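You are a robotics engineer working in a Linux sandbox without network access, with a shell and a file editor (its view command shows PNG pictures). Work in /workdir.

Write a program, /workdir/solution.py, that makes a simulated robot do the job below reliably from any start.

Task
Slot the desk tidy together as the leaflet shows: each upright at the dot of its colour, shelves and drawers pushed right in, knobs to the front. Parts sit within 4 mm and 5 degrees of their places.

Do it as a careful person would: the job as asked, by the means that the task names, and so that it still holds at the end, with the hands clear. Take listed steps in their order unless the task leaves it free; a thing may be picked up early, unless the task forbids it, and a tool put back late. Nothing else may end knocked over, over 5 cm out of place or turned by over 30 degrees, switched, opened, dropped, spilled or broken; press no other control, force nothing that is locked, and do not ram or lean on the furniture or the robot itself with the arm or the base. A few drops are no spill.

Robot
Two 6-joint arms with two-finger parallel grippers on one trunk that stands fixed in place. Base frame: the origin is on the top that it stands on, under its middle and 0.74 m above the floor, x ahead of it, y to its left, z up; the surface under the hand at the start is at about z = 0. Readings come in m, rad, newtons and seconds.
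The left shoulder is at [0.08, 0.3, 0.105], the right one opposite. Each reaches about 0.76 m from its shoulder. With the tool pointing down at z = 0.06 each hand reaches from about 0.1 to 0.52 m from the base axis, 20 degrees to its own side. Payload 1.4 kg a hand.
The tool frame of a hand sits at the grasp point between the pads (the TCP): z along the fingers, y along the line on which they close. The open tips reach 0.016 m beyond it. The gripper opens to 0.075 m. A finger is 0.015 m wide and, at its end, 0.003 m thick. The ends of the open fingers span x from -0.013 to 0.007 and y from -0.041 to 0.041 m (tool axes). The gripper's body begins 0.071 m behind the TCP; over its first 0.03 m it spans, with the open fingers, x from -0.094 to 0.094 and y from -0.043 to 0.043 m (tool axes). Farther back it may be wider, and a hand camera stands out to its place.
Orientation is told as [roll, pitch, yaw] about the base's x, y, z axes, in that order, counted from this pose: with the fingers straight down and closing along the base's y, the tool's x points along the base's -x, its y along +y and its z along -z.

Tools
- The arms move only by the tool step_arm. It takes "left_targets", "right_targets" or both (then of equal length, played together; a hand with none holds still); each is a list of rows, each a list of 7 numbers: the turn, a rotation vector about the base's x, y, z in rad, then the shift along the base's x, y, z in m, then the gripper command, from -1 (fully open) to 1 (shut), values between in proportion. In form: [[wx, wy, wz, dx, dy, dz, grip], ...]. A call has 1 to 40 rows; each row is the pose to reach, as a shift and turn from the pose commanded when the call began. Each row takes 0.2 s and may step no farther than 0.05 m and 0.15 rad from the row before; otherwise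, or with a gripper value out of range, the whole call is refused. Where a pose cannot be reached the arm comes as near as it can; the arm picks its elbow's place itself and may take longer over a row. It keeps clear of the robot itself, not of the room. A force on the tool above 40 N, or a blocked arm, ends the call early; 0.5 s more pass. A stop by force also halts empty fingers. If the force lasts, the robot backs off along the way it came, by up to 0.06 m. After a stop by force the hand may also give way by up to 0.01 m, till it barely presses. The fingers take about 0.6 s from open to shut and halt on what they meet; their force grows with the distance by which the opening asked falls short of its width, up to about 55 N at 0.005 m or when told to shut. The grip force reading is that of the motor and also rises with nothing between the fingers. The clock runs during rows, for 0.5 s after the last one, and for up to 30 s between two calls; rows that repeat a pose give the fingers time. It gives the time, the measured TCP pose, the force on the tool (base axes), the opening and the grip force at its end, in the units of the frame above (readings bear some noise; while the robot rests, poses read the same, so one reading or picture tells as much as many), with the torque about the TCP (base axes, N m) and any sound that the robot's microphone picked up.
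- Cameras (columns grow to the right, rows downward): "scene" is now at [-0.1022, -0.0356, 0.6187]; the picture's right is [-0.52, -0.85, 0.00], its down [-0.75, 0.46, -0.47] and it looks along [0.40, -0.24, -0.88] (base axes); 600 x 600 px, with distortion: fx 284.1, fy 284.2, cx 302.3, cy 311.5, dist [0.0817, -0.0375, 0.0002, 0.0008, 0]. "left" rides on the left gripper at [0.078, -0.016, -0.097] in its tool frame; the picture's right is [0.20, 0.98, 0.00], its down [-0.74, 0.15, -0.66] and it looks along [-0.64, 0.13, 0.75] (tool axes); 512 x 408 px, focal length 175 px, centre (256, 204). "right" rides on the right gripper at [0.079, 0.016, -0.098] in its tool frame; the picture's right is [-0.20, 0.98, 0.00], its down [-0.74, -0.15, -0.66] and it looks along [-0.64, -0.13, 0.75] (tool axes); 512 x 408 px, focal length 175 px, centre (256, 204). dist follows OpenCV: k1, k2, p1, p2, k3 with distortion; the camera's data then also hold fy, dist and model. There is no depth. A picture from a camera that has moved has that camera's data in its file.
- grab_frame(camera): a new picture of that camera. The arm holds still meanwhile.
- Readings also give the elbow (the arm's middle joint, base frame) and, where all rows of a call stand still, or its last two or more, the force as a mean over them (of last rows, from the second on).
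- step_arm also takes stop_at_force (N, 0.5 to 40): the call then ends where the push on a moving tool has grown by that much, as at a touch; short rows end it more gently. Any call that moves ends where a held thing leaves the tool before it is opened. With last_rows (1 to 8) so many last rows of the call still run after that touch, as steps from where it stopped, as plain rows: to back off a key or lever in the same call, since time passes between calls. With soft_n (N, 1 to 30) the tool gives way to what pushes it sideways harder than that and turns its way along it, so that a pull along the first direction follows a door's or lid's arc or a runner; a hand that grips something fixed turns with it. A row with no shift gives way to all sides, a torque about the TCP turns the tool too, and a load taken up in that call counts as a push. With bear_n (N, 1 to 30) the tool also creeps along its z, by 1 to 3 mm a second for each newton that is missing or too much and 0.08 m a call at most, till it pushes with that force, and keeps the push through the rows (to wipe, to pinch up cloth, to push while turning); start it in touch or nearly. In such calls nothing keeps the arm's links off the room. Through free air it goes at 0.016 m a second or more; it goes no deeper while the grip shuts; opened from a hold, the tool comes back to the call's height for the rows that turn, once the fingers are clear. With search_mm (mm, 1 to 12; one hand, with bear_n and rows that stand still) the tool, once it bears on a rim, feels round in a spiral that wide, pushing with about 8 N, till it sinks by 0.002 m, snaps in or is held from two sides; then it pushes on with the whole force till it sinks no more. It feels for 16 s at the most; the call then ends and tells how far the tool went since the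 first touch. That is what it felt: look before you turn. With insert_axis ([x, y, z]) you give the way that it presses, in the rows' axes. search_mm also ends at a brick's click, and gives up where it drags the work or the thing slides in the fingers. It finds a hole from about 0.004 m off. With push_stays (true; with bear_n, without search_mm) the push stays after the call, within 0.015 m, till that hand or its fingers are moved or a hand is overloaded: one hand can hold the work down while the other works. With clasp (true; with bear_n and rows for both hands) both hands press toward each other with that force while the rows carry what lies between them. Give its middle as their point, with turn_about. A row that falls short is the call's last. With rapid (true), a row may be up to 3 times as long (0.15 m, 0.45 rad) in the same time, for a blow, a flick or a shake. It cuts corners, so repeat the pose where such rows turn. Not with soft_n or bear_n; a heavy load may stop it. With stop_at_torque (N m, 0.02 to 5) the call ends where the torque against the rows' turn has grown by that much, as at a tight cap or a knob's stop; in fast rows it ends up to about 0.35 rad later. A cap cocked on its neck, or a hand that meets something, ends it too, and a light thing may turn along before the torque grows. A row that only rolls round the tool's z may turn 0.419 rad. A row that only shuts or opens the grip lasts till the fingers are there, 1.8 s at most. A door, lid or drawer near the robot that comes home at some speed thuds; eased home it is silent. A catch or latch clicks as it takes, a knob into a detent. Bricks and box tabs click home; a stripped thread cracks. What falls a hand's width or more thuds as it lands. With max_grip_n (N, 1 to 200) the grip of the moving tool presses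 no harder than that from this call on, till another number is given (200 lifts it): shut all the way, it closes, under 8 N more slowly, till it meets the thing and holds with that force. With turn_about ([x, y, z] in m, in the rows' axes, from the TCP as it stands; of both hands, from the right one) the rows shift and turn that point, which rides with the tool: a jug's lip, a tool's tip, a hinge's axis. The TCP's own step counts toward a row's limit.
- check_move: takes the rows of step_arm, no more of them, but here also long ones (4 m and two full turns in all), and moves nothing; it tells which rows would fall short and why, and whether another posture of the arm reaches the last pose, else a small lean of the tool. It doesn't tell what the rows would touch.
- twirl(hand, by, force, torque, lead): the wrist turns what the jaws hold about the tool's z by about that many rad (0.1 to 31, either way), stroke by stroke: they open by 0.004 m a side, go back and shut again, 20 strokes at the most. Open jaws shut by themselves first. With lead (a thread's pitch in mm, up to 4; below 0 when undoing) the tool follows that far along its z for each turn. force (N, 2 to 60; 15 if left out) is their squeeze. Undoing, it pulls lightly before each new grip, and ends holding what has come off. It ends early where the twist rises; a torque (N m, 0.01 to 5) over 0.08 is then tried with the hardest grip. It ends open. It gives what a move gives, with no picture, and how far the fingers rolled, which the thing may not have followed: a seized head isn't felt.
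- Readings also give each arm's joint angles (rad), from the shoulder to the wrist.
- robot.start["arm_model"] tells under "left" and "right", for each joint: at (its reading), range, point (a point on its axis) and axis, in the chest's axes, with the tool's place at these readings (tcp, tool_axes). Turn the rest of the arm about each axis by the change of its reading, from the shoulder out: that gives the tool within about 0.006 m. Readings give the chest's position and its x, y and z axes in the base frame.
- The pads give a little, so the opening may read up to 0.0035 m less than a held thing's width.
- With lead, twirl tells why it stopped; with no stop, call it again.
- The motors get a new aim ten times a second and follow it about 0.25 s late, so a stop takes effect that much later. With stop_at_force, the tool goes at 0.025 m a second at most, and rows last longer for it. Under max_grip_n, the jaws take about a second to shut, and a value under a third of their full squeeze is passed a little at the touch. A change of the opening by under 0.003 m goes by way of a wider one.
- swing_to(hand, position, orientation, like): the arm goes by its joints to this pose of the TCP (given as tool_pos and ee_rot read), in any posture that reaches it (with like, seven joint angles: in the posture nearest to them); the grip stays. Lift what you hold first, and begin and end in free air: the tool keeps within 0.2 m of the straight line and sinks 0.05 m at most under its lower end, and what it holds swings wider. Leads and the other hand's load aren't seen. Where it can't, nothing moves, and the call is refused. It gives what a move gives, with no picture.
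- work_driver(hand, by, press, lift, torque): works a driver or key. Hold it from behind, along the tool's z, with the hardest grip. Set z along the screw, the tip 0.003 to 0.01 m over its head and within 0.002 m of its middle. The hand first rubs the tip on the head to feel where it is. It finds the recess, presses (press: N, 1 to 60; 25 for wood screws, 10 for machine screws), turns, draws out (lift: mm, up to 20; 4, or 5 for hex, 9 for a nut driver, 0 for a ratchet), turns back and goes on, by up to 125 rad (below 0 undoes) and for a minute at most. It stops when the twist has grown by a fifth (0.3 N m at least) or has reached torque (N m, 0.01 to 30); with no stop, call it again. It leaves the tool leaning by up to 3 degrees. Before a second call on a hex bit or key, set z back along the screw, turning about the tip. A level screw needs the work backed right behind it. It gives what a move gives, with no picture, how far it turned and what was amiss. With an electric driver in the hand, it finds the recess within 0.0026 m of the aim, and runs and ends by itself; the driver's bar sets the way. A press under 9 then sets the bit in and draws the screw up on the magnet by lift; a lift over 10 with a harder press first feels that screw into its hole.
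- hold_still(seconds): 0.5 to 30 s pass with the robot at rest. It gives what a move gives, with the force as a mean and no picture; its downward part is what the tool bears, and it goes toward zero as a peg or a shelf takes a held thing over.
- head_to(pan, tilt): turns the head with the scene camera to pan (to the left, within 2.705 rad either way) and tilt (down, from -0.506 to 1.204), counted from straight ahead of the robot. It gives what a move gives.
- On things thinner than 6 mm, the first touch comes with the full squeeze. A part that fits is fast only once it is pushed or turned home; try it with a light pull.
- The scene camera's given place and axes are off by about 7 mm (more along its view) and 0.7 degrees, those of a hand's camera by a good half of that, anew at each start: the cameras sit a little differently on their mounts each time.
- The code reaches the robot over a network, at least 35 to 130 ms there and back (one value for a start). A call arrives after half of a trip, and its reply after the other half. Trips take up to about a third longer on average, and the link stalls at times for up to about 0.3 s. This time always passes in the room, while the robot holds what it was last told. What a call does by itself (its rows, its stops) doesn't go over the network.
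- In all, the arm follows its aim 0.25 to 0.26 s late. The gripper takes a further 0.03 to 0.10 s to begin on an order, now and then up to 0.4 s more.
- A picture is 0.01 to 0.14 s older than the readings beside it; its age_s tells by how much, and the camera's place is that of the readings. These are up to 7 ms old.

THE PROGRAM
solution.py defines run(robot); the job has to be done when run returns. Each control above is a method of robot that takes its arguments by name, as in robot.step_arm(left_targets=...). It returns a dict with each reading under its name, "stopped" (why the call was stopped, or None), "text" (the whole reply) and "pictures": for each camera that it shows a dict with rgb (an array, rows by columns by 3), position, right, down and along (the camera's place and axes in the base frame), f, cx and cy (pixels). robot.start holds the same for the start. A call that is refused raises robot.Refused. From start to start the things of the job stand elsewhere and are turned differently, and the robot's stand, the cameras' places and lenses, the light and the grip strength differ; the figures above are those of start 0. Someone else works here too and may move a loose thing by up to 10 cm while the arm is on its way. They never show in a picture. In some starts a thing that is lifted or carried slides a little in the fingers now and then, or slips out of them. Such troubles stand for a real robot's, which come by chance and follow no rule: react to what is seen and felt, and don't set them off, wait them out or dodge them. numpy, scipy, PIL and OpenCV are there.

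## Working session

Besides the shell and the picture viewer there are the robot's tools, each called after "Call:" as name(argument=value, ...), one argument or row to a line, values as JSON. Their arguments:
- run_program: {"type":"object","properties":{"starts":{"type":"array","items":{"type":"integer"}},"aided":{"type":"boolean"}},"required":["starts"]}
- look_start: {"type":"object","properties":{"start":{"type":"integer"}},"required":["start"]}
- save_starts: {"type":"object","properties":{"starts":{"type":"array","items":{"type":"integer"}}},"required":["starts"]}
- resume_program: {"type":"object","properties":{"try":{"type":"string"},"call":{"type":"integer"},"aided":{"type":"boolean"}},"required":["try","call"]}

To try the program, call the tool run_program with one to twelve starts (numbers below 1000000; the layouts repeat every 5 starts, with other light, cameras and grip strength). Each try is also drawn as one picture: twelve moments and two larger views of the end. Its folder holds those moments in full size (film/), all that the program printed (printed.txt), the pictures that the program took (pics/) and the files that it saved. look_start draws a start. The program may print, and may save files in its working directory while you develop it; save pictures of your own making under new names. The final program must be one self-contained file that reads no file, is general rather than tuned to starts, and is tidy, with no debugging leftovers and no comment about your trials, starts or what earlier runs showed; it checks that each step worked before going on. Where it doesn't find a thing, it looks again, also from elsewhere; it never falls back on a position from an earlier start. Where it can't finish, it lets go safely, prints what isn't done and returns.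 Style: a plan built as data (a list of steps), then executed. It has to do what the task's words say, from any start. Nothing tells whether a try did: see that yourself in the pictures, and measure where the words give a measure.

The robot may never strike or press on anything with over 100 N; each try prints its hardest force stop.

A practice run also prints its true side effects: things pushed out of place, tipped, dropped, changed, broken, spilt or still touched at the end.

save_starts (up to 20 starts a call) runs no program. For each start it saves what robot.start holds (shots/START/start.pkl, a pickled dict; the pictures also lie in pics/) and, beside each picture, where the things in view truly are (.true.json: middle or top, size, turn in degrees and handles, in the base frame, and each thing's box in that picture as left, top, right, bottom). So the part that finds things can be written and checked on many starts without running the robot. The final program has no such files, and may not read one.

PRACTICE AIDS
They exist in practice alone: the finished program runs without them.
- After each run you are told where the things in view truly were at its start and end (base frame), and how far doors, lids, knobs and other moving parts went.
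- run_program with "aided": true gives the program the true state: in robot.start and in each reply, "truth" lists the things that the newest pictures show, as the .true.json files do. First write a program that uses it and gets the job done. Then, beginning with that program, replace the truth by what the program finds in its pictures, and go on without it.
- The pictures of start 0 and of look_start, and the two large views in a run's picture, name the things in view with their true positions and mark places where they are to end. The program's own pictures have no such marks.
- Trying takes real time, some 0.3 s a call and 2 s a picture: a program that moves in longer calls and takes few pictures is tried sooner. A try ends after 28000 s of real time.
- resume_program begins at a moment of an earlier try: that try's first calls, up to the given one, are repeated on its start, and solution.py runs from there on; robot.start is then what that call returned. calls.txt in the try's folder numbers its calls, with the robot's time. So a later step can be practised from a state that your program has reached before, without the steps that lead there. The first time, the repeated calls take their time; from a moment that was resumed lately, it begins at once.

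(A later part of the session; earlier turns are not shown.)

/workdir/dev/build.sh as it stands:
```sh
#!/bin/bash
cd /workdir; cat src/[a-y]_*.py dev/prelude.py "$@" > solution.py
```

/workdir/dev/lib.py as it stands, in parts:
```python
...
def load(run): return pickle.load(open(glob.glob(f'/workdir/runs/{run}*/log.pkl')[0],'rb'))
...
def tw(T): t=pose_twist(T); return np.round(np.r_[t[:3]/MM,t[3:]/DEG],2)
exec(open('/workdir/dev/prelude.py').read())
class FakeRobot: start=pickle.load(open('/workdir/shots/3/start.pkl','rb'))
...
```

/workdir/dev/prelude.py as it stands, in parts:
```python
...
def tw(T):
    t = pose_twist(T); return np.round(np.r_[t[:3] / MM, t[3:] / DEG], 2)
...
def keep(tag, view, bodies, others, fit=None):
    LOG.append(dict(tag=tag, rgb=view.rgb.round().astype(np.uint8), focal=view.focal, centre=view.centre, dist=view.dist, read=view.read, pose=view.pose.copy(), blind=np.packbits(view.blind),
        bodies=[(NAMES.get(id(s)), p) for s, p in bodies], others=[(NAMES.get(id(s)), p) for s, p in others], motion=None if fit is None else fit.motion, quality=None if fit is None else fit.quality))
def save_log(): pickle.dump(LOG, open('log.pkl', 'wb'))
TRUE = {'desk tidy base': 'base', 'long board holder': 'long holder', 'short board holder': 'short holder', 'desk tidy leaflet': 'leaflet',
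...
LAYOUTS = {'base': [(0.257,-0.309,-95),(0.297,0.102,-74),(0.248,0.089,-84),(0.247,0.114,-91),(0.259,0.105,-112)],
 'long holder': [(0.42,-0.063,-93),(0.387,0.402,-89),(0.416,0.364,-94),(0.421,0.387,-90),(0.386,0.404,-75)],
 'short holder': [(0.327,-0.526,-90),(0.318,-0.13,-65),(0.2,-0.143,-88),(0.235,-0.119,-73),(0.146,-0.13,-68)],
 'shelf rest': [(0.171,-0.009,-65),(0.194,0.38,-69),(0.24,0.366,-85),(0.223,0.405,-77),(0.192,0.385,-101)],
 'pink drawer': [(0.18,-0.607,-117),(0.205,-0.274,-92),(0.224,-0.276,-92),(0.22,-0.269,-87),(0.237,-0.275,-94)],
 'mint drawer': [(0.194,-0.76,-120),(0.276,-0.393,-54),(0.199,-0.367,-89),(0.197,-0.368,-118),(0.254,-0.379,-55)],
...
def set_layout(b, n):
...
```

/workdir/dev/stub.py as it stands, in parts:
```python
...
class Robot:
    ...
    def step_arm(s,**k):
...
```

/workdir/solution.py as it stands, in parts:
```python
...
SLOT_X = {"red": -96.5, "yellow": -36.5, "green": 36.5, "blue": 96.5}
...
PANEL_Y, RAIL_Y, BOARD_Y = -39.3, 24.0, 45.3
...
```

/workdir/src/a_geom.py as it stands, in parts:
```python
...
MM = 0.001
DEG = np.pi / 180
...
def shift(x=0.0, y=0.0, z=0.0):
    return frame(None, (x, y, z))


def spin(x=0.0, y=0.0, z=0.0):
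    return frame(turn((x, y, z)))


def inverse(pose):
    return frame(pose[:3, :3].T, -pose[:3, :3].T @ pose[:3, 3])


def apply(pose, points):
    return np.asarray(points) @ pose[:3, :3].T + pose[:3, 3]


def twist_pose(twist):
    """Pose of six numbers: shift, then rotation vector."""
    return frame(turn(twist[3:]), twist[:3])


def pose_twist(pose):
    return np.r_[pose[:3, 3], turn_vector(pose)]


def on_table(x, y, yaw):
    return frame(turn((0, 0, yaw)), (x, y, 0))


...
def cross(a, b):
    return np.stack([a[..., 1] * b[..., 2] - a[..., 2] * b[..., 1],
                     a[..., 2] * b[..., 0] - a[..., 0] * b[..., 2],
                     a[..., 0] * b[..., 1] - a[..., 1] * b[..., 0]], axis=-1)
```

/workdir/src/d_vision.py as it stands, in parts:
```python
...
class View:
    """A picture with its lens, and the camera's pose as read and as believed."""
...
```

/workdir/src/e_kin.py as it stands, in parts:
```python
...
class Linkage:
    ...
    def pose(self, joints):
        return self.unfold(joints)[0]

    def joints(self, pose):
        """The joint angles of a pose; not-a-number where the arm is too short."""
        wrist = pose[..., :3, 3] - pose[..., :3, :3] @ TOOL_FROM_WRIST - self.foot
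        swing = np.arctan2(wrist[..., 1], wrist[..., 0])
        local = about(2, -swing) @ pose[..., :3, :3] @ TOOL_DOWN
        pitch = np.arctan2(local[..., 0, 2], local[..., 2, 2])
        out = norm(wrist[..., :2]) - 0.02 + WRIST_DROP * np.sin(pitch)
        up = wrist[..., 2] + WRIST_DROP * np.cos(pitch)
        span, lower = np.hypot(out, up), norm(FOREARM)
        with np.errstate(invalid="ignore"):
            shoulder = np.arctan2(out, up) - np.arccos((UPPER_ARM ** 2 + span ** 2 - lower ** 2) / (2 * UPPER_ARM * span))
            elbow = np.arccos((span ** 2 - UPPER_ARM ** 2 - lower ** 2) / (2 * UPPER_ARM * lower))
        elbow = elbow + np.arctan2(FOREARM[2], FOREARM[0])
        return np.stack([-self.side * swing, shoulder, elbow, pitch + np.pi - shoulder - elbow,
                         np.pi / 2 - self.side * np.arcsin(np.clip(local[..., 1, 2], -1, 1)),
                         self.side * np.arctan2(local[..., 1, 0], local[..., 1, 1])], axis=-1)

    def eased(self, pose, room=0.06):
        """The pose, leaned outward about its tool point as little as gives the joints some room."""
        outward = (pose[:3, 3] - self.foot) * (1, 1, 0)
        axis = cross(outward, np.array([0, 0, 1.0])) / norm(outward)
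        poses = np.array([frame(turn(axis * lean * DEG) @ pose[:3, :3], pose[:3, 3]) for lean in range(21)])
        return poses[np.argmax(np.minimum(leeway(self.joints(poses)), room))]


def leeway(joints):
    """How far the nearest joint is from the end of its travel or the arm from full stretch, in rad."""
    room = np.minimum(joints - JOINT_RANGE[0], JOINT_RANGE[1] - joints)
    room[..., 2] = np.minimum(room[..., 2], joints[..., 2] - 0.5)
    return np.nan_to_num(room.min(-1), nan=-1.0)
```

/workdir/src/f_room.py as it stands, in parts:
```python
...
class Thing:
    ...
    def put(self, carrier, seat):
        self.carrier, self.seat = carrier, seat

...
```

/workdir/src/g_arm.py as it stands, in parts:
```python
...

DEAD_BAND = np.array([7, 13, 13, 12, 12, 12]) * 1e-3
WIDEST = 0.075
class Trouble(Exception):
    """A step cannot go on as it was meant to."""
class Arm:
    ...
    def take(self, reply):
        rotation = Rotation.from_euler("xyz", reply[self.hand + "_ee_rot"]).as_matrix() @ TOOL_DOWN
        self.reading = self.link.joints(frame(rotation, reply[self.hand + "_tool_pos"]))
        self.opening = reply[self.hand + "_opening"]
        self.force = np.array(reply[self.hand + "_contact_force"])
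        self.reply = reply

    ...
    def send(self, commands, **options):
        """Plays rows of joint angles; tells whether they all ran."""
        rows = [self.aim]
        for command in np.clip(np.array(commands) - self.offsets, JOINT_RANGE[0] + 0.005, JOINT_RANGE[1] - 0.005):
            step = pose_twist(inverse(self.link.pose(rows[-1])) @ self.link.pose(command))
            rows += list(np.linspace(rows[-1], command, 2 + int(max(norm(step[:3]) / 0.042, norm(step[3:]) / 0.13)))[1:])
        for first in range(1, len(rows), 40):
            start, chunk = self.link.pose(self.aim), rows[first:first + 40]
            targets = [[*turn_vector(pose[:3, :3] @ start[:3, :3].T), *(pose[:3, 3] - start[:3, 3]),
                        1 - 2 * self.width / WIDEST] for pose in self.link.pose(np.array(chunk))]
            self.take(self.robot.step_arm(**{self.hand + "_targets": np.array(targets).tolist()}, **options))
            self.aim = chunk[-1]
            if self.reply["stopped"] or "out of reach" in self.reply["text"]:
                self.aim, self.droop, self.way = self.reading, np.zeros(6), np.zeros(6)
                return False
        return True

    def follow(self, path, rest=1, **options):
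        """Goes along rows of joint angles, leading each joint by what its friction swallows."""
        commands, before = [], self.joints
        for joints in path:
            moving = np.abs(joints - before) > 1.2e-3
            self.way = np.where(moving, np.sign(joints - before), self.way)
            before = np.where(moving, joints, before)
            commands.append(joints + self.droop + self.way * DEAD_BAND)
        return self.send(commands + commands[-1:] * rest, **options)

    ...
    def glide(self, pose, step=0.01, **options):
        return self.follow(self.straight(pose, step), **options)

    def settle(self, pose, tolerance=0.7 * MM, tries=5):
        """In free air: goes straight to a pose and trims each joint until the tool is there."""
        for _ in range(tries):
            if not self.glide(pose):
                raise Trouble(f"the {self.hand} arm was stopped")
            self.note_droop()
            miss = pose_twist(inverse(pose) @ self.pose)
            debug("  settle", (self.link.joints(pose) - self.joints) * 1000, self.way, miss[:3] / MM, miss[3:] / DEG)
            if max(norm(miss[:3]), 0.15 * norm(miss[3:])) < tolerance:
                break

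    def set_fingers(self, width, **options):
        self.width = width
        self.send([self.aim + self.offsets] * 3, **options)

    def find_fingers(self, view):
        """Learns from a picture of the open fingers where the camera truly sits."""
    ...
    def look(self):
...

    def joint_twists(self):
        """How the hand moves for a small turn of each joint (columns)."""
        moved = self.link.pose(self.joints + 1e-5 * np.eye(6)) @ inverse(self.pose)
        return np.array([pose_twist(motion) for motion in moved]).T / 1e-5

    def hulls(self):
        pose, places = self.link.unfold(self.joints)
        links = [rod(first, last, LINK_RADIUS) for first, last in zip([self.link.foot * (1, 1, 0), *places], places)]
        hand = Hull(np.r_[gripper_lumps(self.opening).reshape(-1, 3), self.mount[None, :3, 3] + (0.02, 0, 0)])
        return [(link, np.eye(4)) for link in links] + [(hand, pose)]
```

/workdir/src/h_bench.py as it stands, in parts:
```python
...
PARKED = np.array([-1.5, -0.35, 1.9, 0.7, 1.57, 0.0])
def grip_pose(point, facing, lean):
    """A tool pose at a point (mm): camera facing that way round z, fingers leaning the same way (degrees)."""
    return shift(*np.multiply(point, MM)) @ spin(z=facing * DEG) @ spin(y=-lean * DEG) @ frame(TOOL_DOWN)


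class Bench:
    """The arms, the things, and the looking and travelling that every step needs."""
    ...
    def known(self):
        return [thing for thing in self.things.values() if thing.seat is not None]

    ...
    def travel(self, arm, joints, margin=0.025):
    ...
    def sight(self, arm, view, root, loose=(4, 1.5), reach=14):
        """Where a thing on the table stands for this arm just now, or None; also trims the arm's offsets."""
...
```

```bash
cd /workdir; head -c 3500 runs/010_start3/printed.txt; echo; head -c 1500 runs/012_start3/calls.txt; python3 - <<'E'
import pickle
s=pickle.load(open('shots/3/start.pkl','rb'))
print(s.keys()); print(s['text'][:1500])
E
cat shots/3/pics/*scene.true.json 2>/dev/null | head -c 2500; ls shots/3 shots/3/pics
```

```text
left go [0.33 0.25 0.2 ] err mm [-0.7  1.2  1.3] deg [-0.48  0.81 -0.4 ] F [1.7, 1.0, 1.9] op 0.0749 None t 1.8
left go [0.25 0.15 0.14] err mm [0.  0.5 1.5] deg [-0.11  0.95 -0.65] F [1.9, -0.6, 1.0] op 0.0749 None t 3.6
chk 0 0.04 0.0 0.2 True every row is in reach
chk 0 0.04 0.0 0.17 True every row is in reach
chk 0 0.04 0.0 0.14 True every row is in reach
chk 0 0.04 0.0 0.11 True every row is in reach
chk 0 0.04 0.05 0.2 True every row is in reach
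chk 0 0.04 0.05 0.17 True every row is in reach
chk 0 0.04 0.05 0.14 True every row is in reach
chk 0 0.04 0.05 0.11 True every row is in reach
chk 0 0.04 0.1 0.2 True every row is in reach
chk 0 0.04 0.1 0.17 True every row is in reach
chk 0 0.04 0.1 0.14 True every row is in reach
chk 0 0.04 0.1 0.11 True every row is in reach
chk 0 0.1 0.0 0.2 True every row is in reach
chk 0 0.1 0.0 0.17 True every row is in reach
chk 0 0.1 0.0 0.14 True every row is in reach
chk 0 0.1 0.0 0.11 True every row is in reach
chk 0 0.1 0.05 0.2 True every row is in reach
chk 0 0.1 0.05 0.17 True every row is in reach
chk 0 0.1 0.05 0.14 True every row is in reach
chk 0 0.1 0.05 0.11 True every row is in reach
chk 0 0.1 0.1 0.2 True every row is in reach
chk 0 0.1 0.1 0.17 True every row is in reach
chk 0 0.1 0.1 0.14 True every row is in reach
chk 0 0.1 0.1 0.11 True every row is in reach
chk -30 0.04 0.0 0.2 True every row is in reach
chk -30 0.04 0.0 0.17 True left hand would fall short: row 1 (row 1: the arm would meet the robot's body; short by 0.013 m and 0.017 rad; no clear posture reaches the last pose from here; it does with the tool turned by [-0.157
chk -30 0.04 0.0 0.14 True left hand would fall short: row 1 (row 1: the arm would meet the robot's body; short by 0.034 m and 0.052 rad; no clear posture reaches the last pose from here; it does with the tool turned by [0.0, 0
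chk -30 0.04 0.0 0.11 True left hand would fall short: row 1 (row 1: the arm would meet the robot's body; short by 0.056 m and 0.087 rad; no clear posture reaches the last pose from here; it does with the tool turned by [0.157,
chk -30 0.04 0.05 0.2 True every row is in reach
chk -30 0.04 0.05 0.17 True every row is in reach
chk -30 0.04 0.05 0.14 True left hand would fall short: row 1 (row 1: the arm would meet the robot's body; short by 0.01 m and 0.017 rad; no clear posture reaches the last pose from here; it does with the tool turned by [-0.227,
chk -30 0.04 0.05 0.11 True left hand would fall short: row 1 (row 1: the arm would meet the robot's body; short by 0.018 m and 0.035 rad; no clear posture reaches the last pose from here; it does with the tool turned by [-0.227
chk -30 0.04 0.1 0.2 True every row is in reach
chk -30 0.04 0.1 0.17 True every row is in reach
chk -30 0.04 0.1 0.14 True every row is in reach
chk -30 0.04 0.1 0.11 True every row is in reach
chk -30 0.1 0.0 0.2 True every row is in reach
chk -30 0.1 0.0 0.17 True every row is in reach
chk -30 0.1 0.0 0.14 True left hand would fall short: row 1 (row 1: the arm would meet the robot's body; short by 0.008 m and 0.017 rad; no clear posture reaches the last pose from here; it does with the tool turned by [-0.157
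chk -30 0.1 0.0 0.11 True left hand would fall short: row 1 (row 1: the arm would meet the robot's body; short by 0.039 m and 0.07 rad; no clear posture reaches the last pose from here; it does with the tool turned by [0.157, 
chk -30 0.1 0.05 0.2 True every row is in reach
chk -30 0.1 0.05 0.17 True every row is in reach
chk -30 0.1 0.05 0.14 True eve
1 7.8 s step_arm
2 14.7 s step_arm
3 14.7 s grab_frame
4 16.2 s step_arm
5 24.7 s step_arm
6 24.8 s grab_frame
7 26.4 s step_arm
8 27.4 s step_arm
9 27.4 s grab_frame
10 29.1 s step_arm
11 30.2 s step_arm
12 31.3 s step_arm
13 33.1 s step_arm
14 34.1 s step_arm
15 35.1 s step_arm
16 36.1 s step_arm
17 37.1 s step_arm
18 37.2 s grab_frame
19 38.9 s step_arm
20 41.7 s step_arm
21 46.2 s step_arm
22 56.5 s step_arm
23 59.1 s step_arm
24 59.2 s grab_frame
25 67.8 s step_arm
26 67.9 s grab_frame
27 79.2 s step_arm
28 83.6 s step_arm
29 88.3 s step_arm
30 88.3 s grab_frame
31 89.8 s step_arm
32 90.8 s step_arm
33 91.8 s step_arm
34 92.8 s step_arm
35 93.8 s step_arm
36 94.0 s grab_frame
37 95.2 s step_arm
38 96.2 s step_arm
39 97.2 s step_arm
40 98.2 s step_arm
41 99.3 s step_arm
42 101.0 s step_arm
43 102.8 s step_arm
44 104.4 s step_arm
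45 106.0 s step_arm
46 107.6 s step_arm
47 109.2 s step_arm
48 109.3 s grab_frame
49 110.7 s step_arm
50 113.9 s step_arm
51 115.5 s step_arm
52 117.6 s step_arm
53 117.7 s grab_frame
54 119.2 s step_arm
55 120.2 s step_arm
56 121.2 s step_arm
57 122.2 s step_arm
58 123.2 s step_arm
59 123.3 s grab_frame
60 125.0 s step_arm
61 126.0 s step_arm
62 127.0 s step_arm
63 128.0 s step_arm
64 129.0 s step_arm
65 130.0 s step_arm
66 131.8 s step_arm
67 132.9 s step_arm
68 132.9 s grab_frame
69 134.6 s step_arm
70 137.6 s step_arm
71 142.2 s step_arm
72 152.2 s step_arm
73 154.8 s step_arm
74 154.9 s grab_frame
75 161.1 s step_arm
76 161.2 s grab_frame
77 dict_keys(['stopped', 'text', 't', 'left_tool_pos', 'left_ee_rot', 'left_contact_force', 'left_torque', 'left_opening', 'left_grip_force', 'left_joint angles', 'left_elbow', 'right_tool_pos', 'right_ee_rot', 'right_contact_force', 'right_torque', 'right_opening', 'right_grip_force', 'right_joint angles', 'right_elbow', 'chest position', 'chest axes', 'head pan, tilt', 'pictures', 'arm_model'])
t: 0.0
left_tool_pos: [0.3976, 0.2934, 0.1172]
left_ee_rot: [-0.012, 0.002, 0.004]
left_contact_force: [0.2, -0.5, 0.5]
left_torque: [0.01, 0.01, 0.02]
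left_opening: 0.0749
left_grip_force: 0.0
left_joint angles: [0.01, 0.431, 0.0, 1.33, 1.382, 1.559, 0.016]
left_elbow: [0.1899, 0.2989, 0.345]
right_tool_pos: [0.398, -0.2943, 0.125]
right_ee_rot: [0.01, 0.009, -0.005]
right_contact_force: [0.2, 0.4, -1.5]
right_torque: [-0.02, 0.0, -0.04]
right_opening: 0.0749
right_grip_force: 0.0
right_joint angles: [0.009, 0.442, 0.0, 1.285, 1.424, 1.56, 0.014]
right_elbow: [0.1931, -0.299, 0.3439]
chest position: [0.0, -0.0001, 0.1051]
chest axes: [[1.0, 0.0, 0.0], [0.0, 1.0, 0.0], [0.0, 0.0, 1.0]]
head pan, tilt: [0.079, 1.037]
{"time_s": 0.0, "things": [{"name": "desk tidy base", "centre": [0.247, 0.114, 0.01], "size": [0.222, 0.116, 0.02], "yaw": -91.0, "tilt": 0, "foot_top_z": [0.0, 0.02], "box": [215, 291, 314, 344]}, {"name": "red-dot upright", "centre": [0.227, -0.102, 0.077], "size": [0.009, 0.09, 0.143], "yaw": -73.0, "tilt": 0, "foot_top_z": [0.006, 0.148], "box": [351, 281, 374, 347]}, {"name": "yellow-dot upright", "centre": [0.249, -0.175, 0.077], "size": [0.009, 0.09, 0.143], "yaw": -73.0, "tilt": 0, "foot_top_z": [0.006, 0.148], "box": [386, 274, 410, 341]}, {"name": "green-dot upright", "centre": [0.216, -0.065, 0.077], "size": [0.009, 0.09, 0.143], "yaw": -73.0, "tilt": 0, "foot_top_z": [0.006, 0.148], "box": [334, 284, 355, 349]}, {"name": "blue-dot upright", "centre": [0.238, -0.138, 0.077], "size": [0.009, 0.09, 0.143], "yaw": -73.0, "tilt": 0, "foot_top_z": [0.006, 0.148], "box": [369, 278, 392, 343]}, {"name": "back board", "centre": [0.457, 0.387, 0.065], "size": [0.202, 0.006, 0.118], "yaw": -90.0, "tilt": 0, "foot_top_z": [0.006, 0.124], "box": [139, 209, 216, 246]}, {"name": "panda rail", "centre": [0.421, 0.387, 0.039], "size": [0.222, 0.006, 0.067], "yaw": -90.0, "tilt": 0, "foot_top_z": [0.005, 0.072], "box":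 [137, 237, 217, 257]}, {"name": "lemon panel", "centre": [0.385, 0.387, 0.042], "size": [0.07, 0.006, 0.074], "yaw": -90.0, "tilt": 0, "foot_top_z": [0.005, 0.079], "box": [148, 244, 185, 265]}, {"name": "small shelf board", "centre": [0.203, 0.491, 0.017], "size": [0.057, 0.09, 0.006], "yaw": -77.0, "tilt": 0, "foot_top_z": [0.014, 0.02], "box": [85, 304, 113, 340]}, {"name": "small shelf board", "centre": [0.223, 0.405, 0.017], "size": [0.057, 0.09, 0.006], "yaw": -77.0, "tilt": 0, "foot_top_z": [0.014, 0.02], "box": [148, 297, 158, 318]}, {"name": "small shelf board", "centre": [0.244, 0.32, 0.017], "size": [0.057, 0.09, 0.006], "yaw": -77.0, "tilt": 0, "foot_top_z": [0.014, 0.02], "box": [167, 293, 195, 328]}, {"name": "pink mini drawer", "centre": [0.22, -0.269, 0.018], "size": [0.049, 0.1, 0.035], "yaw": -87.0, "tilt": 0, "foot_top_z": [0.0, 0.035], "box": [413, 315, 448, 359]}, {"name": "green mini drawer", "centre": [0.197, -0.368, 0.018], "size": [0.049, 0.1, 0.035], "yaw": -118.0, "tilt": 0, "foot_top_z": [0.0, 0.035], "box": [458, 326, 486, 363]}, {"name": "purple mini drawer", "centre": [0.405, -0.18, 0.018], "size": [0.049, 0.1, 0.035], "yaw": -102.0, "tilt": 0, "foot_top_z": [0.0, 0.035], "box": [373, 251, 399, 289]}, {"name": "long shots/3:
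pics
start.pkl

shots/3/pics:
000_left.json
000_left.png
000_left.true.json
000_right.json
000_right.png
000_right.true.json
000_scene.json
000_scene.png
000_scene.true.json
```

```bash
cd /workdir; python3 - <<'E'
import re
p='src/g_arm.py'; s=open(p).read()
s=s.replace("DEAD_BAND = np.array([7, 13, 13, 12, 12, 12]) * 1e-3","DEAD_BAND = np.array([5.5, 11.5, 11.5, 11, 10, 10]) * 1e-3\nSTIFFNESS = np.array([80, 80, 80, 10, 10, 10.0])")
s=s.replace('''            self.aim = chunk[-1]
            if self.reply''','''            self.aim = chunk[-1]
            trace(self)
            if self.reply''')
s=s.replace('''    def follow(self, path, rest=1, **options):
        """Goes along rows of joint angles, leading each joint by what its friction swallows."""
        commands, before = [], self.joints
        for joints in path:
            moving''','''    def follow(self, path, rest=1, **options):
        """Goes along rows of joint angles, leading each joint by what its friction swallows."""
        commands, before = [], self.joints
        for joints in path:
            moving''')
s=s.replace('''    def joint_twists(self):
        """How the hand moves for a small turn of each joint (columns)."""
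        moved = self.link.pose(self.joints + 1e-5 * np.eye(6)) @ inverse(self.pose)
        return np.array([pose_twist(motion) for motion in moved]).T / 1e-5
''','''    def joint_twists(self):
        return self.link.twists(self.joints)

    def pressing(self, pose, point, force):
        """The joint angles to ask for, so that the soft arm pushes with a force at a point when it is at a pose."""
        joints = self.link.joints(pose)
        if leeway(joints) < 0:
            raise Trouble(f"the {self.hand} arm cannot reach there")
        return joints + np.r_[force, cross(point, force)] @ self.link.twists(joints) / STIFFNESS
''')
s=s.replace("def settle(self, pose, tolerance=0.7 * MM, tries=5):","def settle(self, pose, tolerance=1.2 * MM, tries=3):")
open(p,'w').write(s)
p='src/e_kin.py'; s=open(p).read()
s=s.replace('''    def joints(self, pose):
        """The joint''','''    def twists(self, joints):
        """How the hand moves for a small turn of each joint (columns)."""
        change = (self.pose(joints + 1e-6 * np.eye(6)) @ inverse(self.pose(joints)) - np.eye(4)) / 1e-6
        return change[:, [0, 1, 2, 2, 0, 1], [3, 3, 3, 1, 2, 0]].T

    def joints(self, pose):
        """The joint''')
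open(p,'w').write(s)
p='dev/prelude.py'; s=open(p).read()
s=s.replace("def save_log():","""TRACE = []
def trace(a):
    r = a.reply; h = a.hand
    TRACE.append(dict(hand=h, t=r['t'], aim=a.aim.copy(), reading=a.reading.copy(), way=a.way.copy(), force=a.force.copy(), torque=np.array(r[h + '_torque']), q=np.array(r[h + '_joint angles']), pos=np.array(r[h+'_tool_pos']), text=r['text'][:400]))
def which_layout(robot):
    c = [t['centre'] for t in robot.start['truth'] if t['name'] == 'desk tidy base'][0] if 'truth' in robot.start else (0.247, 0.114)
    return int(np.argmin([np.hypot(c[0] - x, c[1] - y) for x, y, _ in LAYOUTS['base']]))
def save_log():
    pickle.dump(TRACE, open('trace.pkl', 'wb'))
   """)
open(p,'w').write(s)
E
grep -n "def save_log" -A3 dev/prelude.py; grep -rn "truth" dev/x*.py runs/011*/printed.txt | head -5; cat runs/011*/printed.txt | cut -c1-300; python3 -c "
import json
d=json.load(open('/workdir/shots/3/pics/000_scene.true.json')); print(d.keys()); print(d['things'][-4:]); print({k:v for k,v in d.items() if k!='things'})"
```

```text
18:def save_log():
19-    pickle.dump(TRACE, open('trace.pkl', 'wb'))
20-    pickle.dump(LOG, open('log.pkl', 'wb'))
21-TRUE = {'desk tidy base': 'base', 'long board holder': 'long holder', 'short board holder': 'short holder', 'desk tidy leaflet': 'leaflet',
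Traceback (most recent call last):
  File "solution.py", line 1025, in run
    b = Bench(robot); set_layout(b, 3); T = b.things
                      ~~~~~~~~~~^^^^^^
  File "solution.py", line 980, in set_layout
    T[k].put(None, on_table(v[n][0], v[n][1], v[n][2] * DEG) @ shift(y=0.005 * ('drawer' in k)))
                            ~^^^
IndexError: list index out of range
dict_keys(['time_s', 'things'])
[{'name': 'green mini drawer', 'centre': [0.197, -0.368, 0.018], 'size': [0.049, 0.1, 0.035], 'yaw': -118.0, 'tilt': 0, 'foot_top_z': [0.0, 0.035], 'box': [458, 326, 486, 363]}, {'name': 'purple mini drawer', 'centre': [0.405, -0.18, 0.018], 'size': [0.049, 0.1, 0.035], 'yaw': -102.0, 'tilt': 0, 'foot_top_z': [0.0, 0.035], 'box': [373, 251, 399, 289]}, {'name': 'long board holder', 'centre': [0.421, 0.387, 0.01], 'size': [0.25, 0.11, 0.02], 'yaw': -90.0, 'tilt': 0, 'foot_top_z': [0.0, 0.02], 'box': [138, 238, 228, 276]}, {'name': 'shelf rest', 'centre': [0.223, 0.405, 0.007], 'size': [0.25, 0.054, 0.014], 'yaw': -77.0, 'tilt': 0, 'foot_top_z': [0.0, 0.014], 'box': [84, 300, 200, 334]}]
{'time_s': 0.0}
```

```bash
cd /workdir; python3 - <<'E'
p='dev/prelude.py'; s=open(p).read()
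s=s.replace("""    c = [t['centre'] for t in robot.start['truth'] if t['name'] == 'desk tidy base'][0] if 'truth' in robot.start else (0.247, 0.114)
""","""    L = robot.start.get('truth', [dict(name='desk tidy base', centre=(0.247, 0.114))])
    while isinstance(L, dict): L = L.get('things') or L.get('scene') or sum((v if isinstance(v, list) else [] for v in L.values()), [])
    c = [t['centre'] for t in L if t['name'] == 'desk tidy base'][0]
""")
open(p,'w').write(s)
E
cat > dev/e2.py <<'E'
def pick(b, a, part, G, top, width):
    root = part.root
    a.set_fingers(max(width, 0.06))
    rise = top - G[2, 3] + 0.016
    q = a.link.joints(a.link.eased(part.pose @ shift(z=rise + 0.025) @ G)); print('leeway', leeway(q)); b.travel(a, q)
    seen = b.sight(a, a.look(), root, (10, 3), 24)
    if seen is None: seen = b.sight(a, a.look(), root, (40, 6), 60)
    if seen is None: raise Trouble('not seen')
    seat = inverse(root.pose) @ part.pose
    a.set_fingers(width)
    a.settle(a.link.eased(seen @ seat @ shift(z=rise + 0.005) @ G))
    seen = b.sight(a, a.look(), root)
    a.settle(a.link.eased(seen @ seat @ shift(z=rise + 0.005) @ G))
    a.glide(seen @ seat @ G, 0.004)
    a.set_fingers(0.0)
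    seen = b.sight(a, a.look(), root)
    err = pose_twist(inverse(a.pose) @ seen @ seat @ G)
    print('grasp err', tw(twist_pose(err)), 'opening', a.opening, a.force)
    part.put(a, twist_pose(err * (1, 0, 1, 0, 1, 0)) @ inverse(G))
    up = a.pose.copy(); up[2, 3] += 0.03
    a.glide(a.link.eased(up), 0.003)
    print('lifted', a.force, tw(inverse(up) @ a.pose), a.reply['stopped'])
Z = np.array([0, 0, 1.0])
def attempts(b, a, part, slot, tab, u, v, thick, length, sigma):
    base = b.things['base']
    u, v, tab = np.array(u, float), np.array(v, float), np.array(tab) * MM
    def tool(home, du=0, dv=0, dz=0, tau=0, sig=0, yaw=0, pivot=None):
        p = tab if pivot is None else pivot
        return home @ shift(*(p + (du * u + dv * v + dz * Z) * MM)) @ spin(*(tau * cross(Z, u) + sig * cross(Z, v) + yaw * cross(u, v)) * DEG) @ shift(*-p) @ inverse(part.seat)
    def rel(home):
        t = pose_twist(shift(*-tab) @ inverse(home) @ part.pose @ shift(*tab))
        return np.r_[np.array([t[:3] @ u, t[:3] @ v, t[2]]) / MM, np.array([t[3:] @ cross(Z, u), t[3:] @ cross(Z, v), t[3:] @ cross(u, v)]) / DEG]
    def say(tag, home):
        F = home[:3, :3].T @ a.force
        print('   ', tag, rel(home), 'F', np.array([F @ u, F @ v, F[2]]), a.reply['stopped'] or '', a.reply['t'])
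    b.travel(a, a.link.joints(a.link.eased(tool(base.pose @ slot, dz=32))))
    view = a.look(); b.sight(a, view, base, (10, 3), 24); keep('held', view, [part.body], [t.body for t in b.known() if t is not part])
    cases = [('s', 0, 0, 0), ('s', 2, 2, 0), ('s', -2, -2, 0.7), ('o', 0, 0, 0), ('o', 2, 2, 0), ('o', -2, -2, 0), ('o', 2, -2, 1), ('o', -2, 2, -1), ('o', 0, 0, 0)]
    for n, (kind, eu, ev, ey) in enumerate(cases):
        a.glide(a.link.eased(tool(base.pose @ slot, dz=24), 0.02), 0.004)
        view = a.look(); seen = b.sight(a, view, base)
        if seen is None: raise Trouble('base lost')
        true = seen @ slot
        home = tool(true, eu, ev, 0, yaw=ey) @ part.seat
        print('== case', part.name, kind, eu, ev, ey)
        if kind == 's':
            a.settle(a.link.eased(tool(home, dz=18), 0.02)); say('hover', true)
            r = b.robot.step_arm(**{a.hand + '_targets': [[0, 0, 0, 0, 0, 0, 1]] * 3}, bear_n=10, search_mm=5, insert_axis=[0, 0, -1])
            a.take(r); trace(a); print(r['text'][:r['text'].find('left_tool')][:500]); say('search', true)
            r = b.robot.step_arm(**{a.hand + '_targets': [[0, 0, 0, 0, 0, 0, 1]] * 3}); a.take(r); trace(a); say('still', true)
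            a.aim, a.droop, a.way = a.reading, np.zeros(6), np.zeros(6)
        else:
            low = tab + (u * thick / 2 + v * length / 2) * MM
            T = lambda du, dv, dz, tau, sig, yaw: tool(home, du, dv, dz, tau, sig, yaw, low)
            R = home[:3, :3]
            def press(rows):
                a.follow([a.pressing(T(*p), apply(T(*p) @ part.seat, at), R @ (f[0] * u + f[1] * v - f[2] * Z)) for p, at, f in rows])
            ramp = lambda first, last, k: [tuple(np.array(x) + (np.array(y) - x) * s for x, y in zip(first, last)) for s in np.linspace(0, 1, k + 1)[1:]]
            a.settle(T(-3.5, -3, 18, 4, sigma, 1)); say('hover', true)
            s0 = ((-3.5, -3, 18, 4, sigma, 1), low, (0, 0, 0)); s1 = ((-3.5, -3, 13.5, 4, sigma, 1), low, (0, 0, 3))
            press(ramp(s0, s1, 6)); say('touch', true)
            s2 = ((1, 1, 12, 4, sigma, 1), low, (1.8, 1.2, 2.5))
            press(ramp(s1, s2, 8)); say('slide', true)
            s3 = ((1, 1, 11, 3, 0, 0), tab, (1.5, 1.2, 3.5))
            press(ramp(s2, s3, 6)); say('level', true)
            s4 = ((0, 0, 6, 0, 0, 0), tab, (0.7, 0.7, 4))
            rows = ramp(s3, s4, 12)
            press([(p + (0, 0, 0, 0, 0, 1.2 * np.sin(k * np.pi / 3)), at, f) for k, (p, at, f) in enumerate(rows)]); say('wiggle', true)
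            press(ramp(s4, ((0, 0, 0, 0, 0, 0), tab, (0, 0, 6)), 6)); say('home', true)
        if n == len(cases) - 1 or n == 0:
            view = a.look(); keep('held', view, [part.body], [t.body for t in b.known() if t is not part])
        if n < len(cases) - 1:
            a.glide(shift(z=0.018) @ a.pose, 0.003); say('out', true)
    part.put(base, slot)
    a.set_fingers(0.03)
    a.glide(a.link.eased(shift(z=0.05) @ a.pose), 0.006)
def run(robot):
    b = Bench(robot); n = which_layout(robot); set_layout(b, n); T = b.things; base = T['base']
    print('layout', n, str(robot.start.get('truth'))[:200])
    try:
        for h, a in b.arms.items(): print(h, a.find_fingers(View(robot.start['pictures'][h])), tw(inverse(a.given_mount) @ a.mount))
        b.travel(b.arms['right'], PARKED)
        a = b.arms['left']
        pick(b, a, base, grip_pose((0, -3, 24), 90, 0), 0.02, 0.069)
        goal = on_table(0.31, 0.05, -90 * DEG)
        a.glide(shift(z=0.015) @ goal @ inverse(base.seat))
        a.glide(shift(z=-0.002) @ goal @ inverse(base.seat), 0.003); print('down', a.force, tw(base.pose))
        base.put(None, goal)
        a.set_fingers(0.069)
        a.glide(shift(z=0.05) @ a.pose, 0.004)
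        b.sight(a, a.look(), base)
        pick(b, a, T['back board'], grip_pose((0, 0, 100), 0, 8), .124, .022)
        attempts(b, a, T['back board'], shift(y=BOARD_Y * MM), (0, 0, 6), (0, 1, 0), (-1, 0, 0), 6, 160, 2)
        b.travel(a, PARKED)
        a = b.arms['right']
        pick(b, a, T['blue upright'], grip_pose((0, -12, 118), 90, 25), .148, .024)
        attempts(b, a, T['blue upright'], shift(SLOT_X['blue'] * MM), (0, -3, 6), (-1, 0, 0), (0, -1, 0), 9, 66, 3)
        b.travel(a, PARKED)
    except Trouble as e:
        print('TROUBLE', e, [a.reply['text'][:300] for a in b.arms.values()])
    finally:
        save_log()
E
dev/build.sh dev/e2.py; cd dev; python3 stub.py 3 2>&1 | grep -v "settle\|offsets\|sight" | cut -c1-170 | tail -130
```

```text
== case back board s -2 -2 0.7
    hover [-2.04 -1.98 18.08 -0.    0.    0.7 ] F [ 0.2 -0.5  0.5]  73.5
t: 0.0

    search [-2.04 -1.98 18.08 -0.    0.    0.7 ] F [ 0.2 -0.5  0.5]  74.6
    still [-2.04 -1.98 18.08 -0.    0.    0.7 ] F [ 0.2 -0.5  0.5]  75.69999999999999
    out [-1.37 -2.64 35.41 -0.39  0.37  0.7 ] F [ 0.2 -0.5  0.5]  77.6
== case back board o 0 0 0
    hover [-2.1  -2.81 21.01  4.02  1.98  0.97] F [ 0.2 -0.5  0.5]  81.8
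    touch [-0.32 -7.52 11.71  4.19  2.54  0.85] F [ 0.2 -0.5  0.5]  83.7
    slide [20.04  5.56 10.72  1.4   1.09  0.1 ] F [ 0.2 -0.5  0.5]  86.0
    level [16.81 11.78  5.4   1.07 -1.97 -0.04] F [ 0.2 -0.5  0.5]  87.9
    wiggle [ 1.67  9.81 -3.59  0.52 -2.13 -0.8 ] F [ 0.2 -0.5  0.5]  91.0
    home [ -3.61   5.79 -12.47   1.66  -1.51  -0.18] F [ 0.2 -0.5  0.5]  92.9
    out [-3.25  5.46  5.76  1.64 -1.49 -0.18] F [ 0.2 -0.5  0.5]  95.0
== case back board o 2 2 0
    hover [ 0.01 -1.   20.93  4.    2.    1.01] F [ 0.2 -0.5  0.5]  98.7
    touch [ 0.15 -6.98 11.85  4.52  2.86  0.78] F [ 0.2 -0.5  0.5]  100.60000000000001
    slide [20.57  6.15 10.67  1.72  1.42  0.02] F [ 0.2 -0.5  0.5]  102.9
    level [17.39 12.33  5.36  1.39 -1.64 -0.11] F [ 0.2 -0.5  0.5]  104.80000000000001
    wiggle [ 2.17 10.39 -3.65  0.86 -1.8  -0.88] F [ 0.2 -0.5  0.5]  107.9
    home [ -3.16   6.37 -12.49   2.01  -1.19  -0.25] F [ 0.2 -0.5  0.5]  109.80000000000001
    out [-2.97  6.2   5.83  2.02 -1.19 -0.25] F [ 0.2 -0.5  0.5]  111.9
== case back board o -2 -2 0
    hover [-3.9  -5.05 20.95  3.97  2.    1.03] F [ 0.2 -0.5  0.5]  114.7
    touch [ -3.84 -10.97  11.89   4.53   2.85   0.75] F [ 0.2 -0.5  0.5]  116.60000000000001
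    slide [16.61  2.08 10.84  1.73  1.42  0.01] F [ 0.2 -0.5  0.5]  118.9
    level [13.28  8.41  5.35  1.42 -1.66 -0.13] F [ 0.2 -0.5  0.5]  120.80000000000001
    wiggle [-1.85  6.48 -3.64  0.87 -1.83 -0.9 ] F [ 0.2 -0.5  0.5]  123.9
    home [ -7.08   2.46 -12.46   2.01  -1.22  -0.28] F [ 0.2 -0.5  0.5]  125.80000000000001
    out [-6.92  2.31  5.86  2.03 -1.24 -0.28] F [ 0.2 -0.5  0.5]  127.70000000000002
== case back board o 2 -2 1
    hover [ 0.2  -4.94 20.88  3.94  2.04  1.83] F [ 0.2 -0.5  0.5]  130.5
    touch [  0.34 -10.99  11.82   4.5    2.88   1.75] F [ 0.2 -0.5  0.5]  132.4
    slide [20.45  2.41 10.89  1.73  1.43  1.19] F [ 0.2 -0.5  0.5]  134.70000000000002
    level [16.91  8.79  5.24  1.47 -1.68  1.05] F [ 0.2 -0.5  0.5]  136.60000000000002
    wiggle [ 1.88  6.58 -3.77  0.91 -1.86  0.27] F [ 0.2 -0.5  0.5]  139.70000000000002
    home [ -3.22   2.43 -12.61   2.03  -1.24   0.89] F [ 0.2 -0.5  0.5]  141.60000000000002
    out [-3.04  2.27  5.71  2.04 -1.25  0.89] F [ 0.2 -0.5  0.5]  143.70000000000002
== case back board o -2 2 -1
    hover [-4.27 -1.05 21.08  4.1   1.96  0.14] F [ 0.2 -0.5  0.5]  146.5
    touch [-4.01 -6.95 11.92  4.55  2.83 -0.22] F [ 0.2 -0.5  0.5]  148.4
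    slide [16.57  5.81 10.63  1.74  1.4  -0.99] F [ 0.2 -0.5  0.5]  150.70000000000002
    level [13.59 11.94  5.48  1.36 -1.63 -1.12] F [ 0.2 -0.5  0.5]  152.60000000000002
    wiggle [-1.73 10.29 -3.51  0.84 -1.78 -1.88] F [ 0.2 -0.5  0.5]  155.70000000000002
    home [ -7.18   6.4  -12.33   2.01  -1.17  -1.25] F [ 0.2 -0.5  0.5]  157.60000000000002
    out [-7.    6.23  5.99  2.02 -1.18 -1.25] F [ 0.2 -0.5  0.5]  159.70000000000002
== case back board o 0 0 0
    hover [-1.98 -2.95 20.9   3.98  2.    1.  ] F [ 0.2 -0.5  0.5]  162.5
    touch [-1.84 -8.98 11.87  4.52  2.86  0.78] F [ 0.2 -0.5  0.5]  164.4
    slide [18.6   4.12 10.75  1.71  1.42  0.03] F [ 0.2 -0.5  0.5]  166.70000000000002
    level [15.34 10.37  5.36  1.39 -1.65 -0.11] F [ 0.2 -0.5  0.5]  168.60000000000002
    wiggle [ 0.16  8.44 -3.65  0.85 -1.82 -0.88] F [ 0.2 -0.5  0.5]  171.70000000000002
    home [ -5.12   4.42 -12.48   2.    -1.2   -0.25] F [ 0.2 -0.5  0.5]  173.60000000000002
travel left 6 [-1.5  -0.35  1.9   0.7   1.57  0.  ]
leeway 0.30129435721165243
travel right 4 [ 0.82 -0.32  1.85  1.23  1.78  0.48]
grasp err [ 0.  0. -0. -0.  0. -0.] opening 0.007 [ 0.2  0.4 -1.5]
lifted [ 0.2  0.4 -1.5] [ 0.37 -0.15  0.18 -0.16 -0.3   0.07] None
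travel right 4 [0.88 0.14 1.58 1.14 1.9  0.84]
== case blue upright s 0 0 0
    hover [ 0.  0. 18.  0. -0.  0.] F [ 0.4 -0.2 -1.5]  218.20000000000005
t: 0.0

    search [ 0.  0. 18.  0. -0.  0.] F [ 0.4 -0.2 -1.5]  219.30000000000004
    still [ 0.  0. 18.  0. -0.  0.] F [ 0.4 -0.2 -1.5]  220.40000000000003
    out [ 0.23 -0.15 32.95 -0.16  0.13  0.  ] F [ 0.4 -0.2 -1.5]  222.30000000000004
== case blue upright s 2 2 0
    hover [ 2.53  2.45 18.58 -0.17 -0.05  0.04] F [ 0.4 -0.2 -1.5]  226.30000000000007
t: 0.0

    search [ 2.53  2.45 18.58 -0.17 -0.05  0.04] F [ 0.4 -0.2 -1.5]  227.40000000000006
    still [ 2.53  2.45 18.58 -0.17 -0.05  0.04] F [ 0.4 -0.2 -1.5]  228.50000000000006
    out [ 2.64  2.37 39.91 -0.24  0.02  0.04] F [ 0.4 -0.2 -1.5]  230.40000000000006
== case blue upright s -2 -2 0.7
    hover [-2.04 -1.96 18.03 -0.   -0.    0.7 ] F [ 0.4 -0.2 -1.5]  234.80000000000007
t: 0.0

    search [-2.04 -1.96 18.03 -0.   -0.    0.7 ] F [ 0.4 -0.2 -1.5]  235.90000000000006
    still [-2.04 -1.96 18.03 -0.   -0.    0.7 ] F [ 0.4 -0.2 -1.5]  237.00000000000006
    out [-1.79 -2.13 32.99 -0.16  0.13  0.7 ] F [ 0.4 -0.2 -1.5]  238.90000000000006
== case blue upright o 0 0 0
    hover [-2.98 -2.91 20.11  4.02  2.98  1.  ] F [ 0.4 -0.2 -1.5]  243.10000000000008
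    touch [-7.77  0.55 10.29  5.19  2.11  1.06] F [ 0.4 -0.2 -1.5]  245.00000000000009
    slide [15.8  11.08  7.26  1.72  0.84  1.25] F [ 0.4 -0.2 -1.5]  247.3000000000001
    level [12.09 17.13  1.53  1.49 -3.12  0.47] F [ 0.4 -0.2 -1.5]  249.2000000000001
    wiggle [-2.05 16.88 -5.79  0.9  -3.45 -0.36] F [ 0.4 -0.2 -1.5]  252.3000000000001
    home [-12.34  16.59 -14.18   2.58  -3.45   0.16] F [ 0.4 -0.2 -1.5]  254.2000000000001
    out [-12.71  16.77   2.57   2.72  -3.56   0.14] F [ 0.4 -0.2 -1.5]  256.1000000000001
== case blue upright o 2 2 0
    hover [-0.89 -1.13 20.03  4.01  3.03  1.  ] F [ 0.4 -0.2 -1.5]  260.2000000000001
    touch [-5.66  2.6  10.42  5.17  2.11  0.96] F [ 0.4 -0.2 -1.5]  262.1000000000001
    slide [19.65 14.62  7.36  1.51  0.81  1.11] F [ 0.4 -0.2 -1.5]  264.4000000000001
    level [15.91 20.62  1.67  1.31 -3.15  0.33] F [ 0.4 -0.2 -1.5]  266.30000000000007
    wiggle [ 1.72 20.28 -5.65  0.73 -3.47 -0.5 ] F [ 0.4 -0.2 -1.5]  269.4000000000001
    home [ -8.62  19.92 -14.07   2.42  -3.46   0.03] F [ 0.4 -0.2 -1.5]  271.30000000000007
    out [-9.05 20.26  2.84  2.58 -3.58  0.02] F [ 0.4 -0.2 -1.5]  273.20000000000005
== case blue upright o -2 -2 0
    hover [-5.12 -4.63 19.89  4.02  2.91  0.95] F [ 0.4 -0.2 -1.5]  276.4000000000001
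    touch [-9.39 -1.32 10.47  5.13  2.08  1.03] F [ 0.4 -0.2 -1.5]  278.30000000000007
    slide [15.96 10.25  7.72  1.47  0.88  1.18] F [ 0.4 -0.2 -1.5]  280.6000000000001
    level [11.94 16.5   1.68  1.31 -3.12  0.4 ] F [ 0.4 -0.2 -1.5]  282.50000000000006
    wiggle [-2.13 16.17 -5.63  0.71 -3.45 -0.45] F [ 0.4 -0.2 -1.5]  285.6000000000001
    home [-12.36  15.87 -14.05   2.38  -3.44   0.07] F [ 0.4 -0.2 -1.5]  287.50000000000006
    out [-12.5   15.99   2.84   2.49  -3.54   0.07] F [ 0.4 -0.2 -1.5]  289.40000000000003
== case blue upright o 2 -2 1
    hover [-1.59 -4.28 19.81  4.06  2.89  1.82] F [ 0.4 -0.2 -1.5]  292.6000000000001
    touch [-4.18 -2.28 10.46  4.88  2.27  1.87] F [ 0.4 -0.2 -1.5]  294.50000000000006
    slide [20.39  9.94  7.72  1.4   0.99  2.39] F [ 0.4 -0.2 -1.5]  296.80000000000007
    level [16.32 16.08  1.64  1.27 -3.    1.61] F [ 0.4 -0.2 -1.5]  298.70000000000005
    wiggle [ 2.3  15.46 -5.69  0.66 -3.34  0.76] F [ 0.4 -0.2 -1.5]  301.80000000000007
    home [ -7.86  15.   -14.14   2.32  -3.33   1.27] F [ 0.4 -0.2 -1.5]  303.70000000000005
    out [-6.93 14.25  2.84  2.26 -3.28  1.27] F [ 0.4 -0.2 -1.5]  305.80000000000007
== case blue upright o -2 2 -1
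    hover [-3.8  -2.04 20.37  3.9   3.18  0.24] F [ 0.4 -0.2 -1.5]  308.80000000000007
    touch [-9.55  2.68 10.55  5.19  2.11 -0.02] F [ 0.4 -0.2 -1.5]  310.70000000000005
    slide [15.87 14.13  7.43  1.51  0.83  0.08] F [ 0.4 -0.2 -1.5]  313.00000000000006
    level [12.26 20.12  1.83  1.27 -3.11 -0.7 ] F [ 0.4 -0.2 -1.5]  314.90000000000003
    wiggle [-2.   20.04 -5.47  0.71 -3.43 -1.52] F [ 0.4 -0.2 -1.5]  318.00000000000006
    home [-12.41  19.83 -13.86   2.4   -3.42  -0.98] F [ 0.4 -0.2 -1.5]  319.90000000000003
    out [-12.85  20.18   3.03   2.56  -3.54  -0.98] F [ 0.4 -0.2 -1.5]  322.00000000000006
== case blue upright o 0 0 0
    hover [-2.87 -2.99 19.99  4.    2.98  0.99] F [ 0.4 -0.2 -1.5]  325.2000000000001
    touch [-7.66  0.7  10.39  5.16  2.08  0.96] F [ 0.4 -0.2 -1.5]  327.1000000000001
    slide [17.57 12.55  7.42  1.52  0.82  1.12] F [ 0.4 -0.2 -1.5]  329.4000000000001
    level [13.77 18.63  1.64  1.33 -3.15  0.33] F [ 0.4 -0.2 -1.5]  331.30000000000007
    wiggle [-0.36 18.3  -5.68  0.75 -3.48 -0.5 ] F [ 0.4 -0.2 -1.5]  334.4000000000001
    home [-10.64  17.98 -14.09   2.42  -3.47   0.02] F [ 0.4 -0.2 -1.5]  336.30000000000007
travel right 5 [-1.5  -0.35  1.9   0.7   1.57  0.  ]
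cpu 4.462408781051636 sim 350.7000000000001
```

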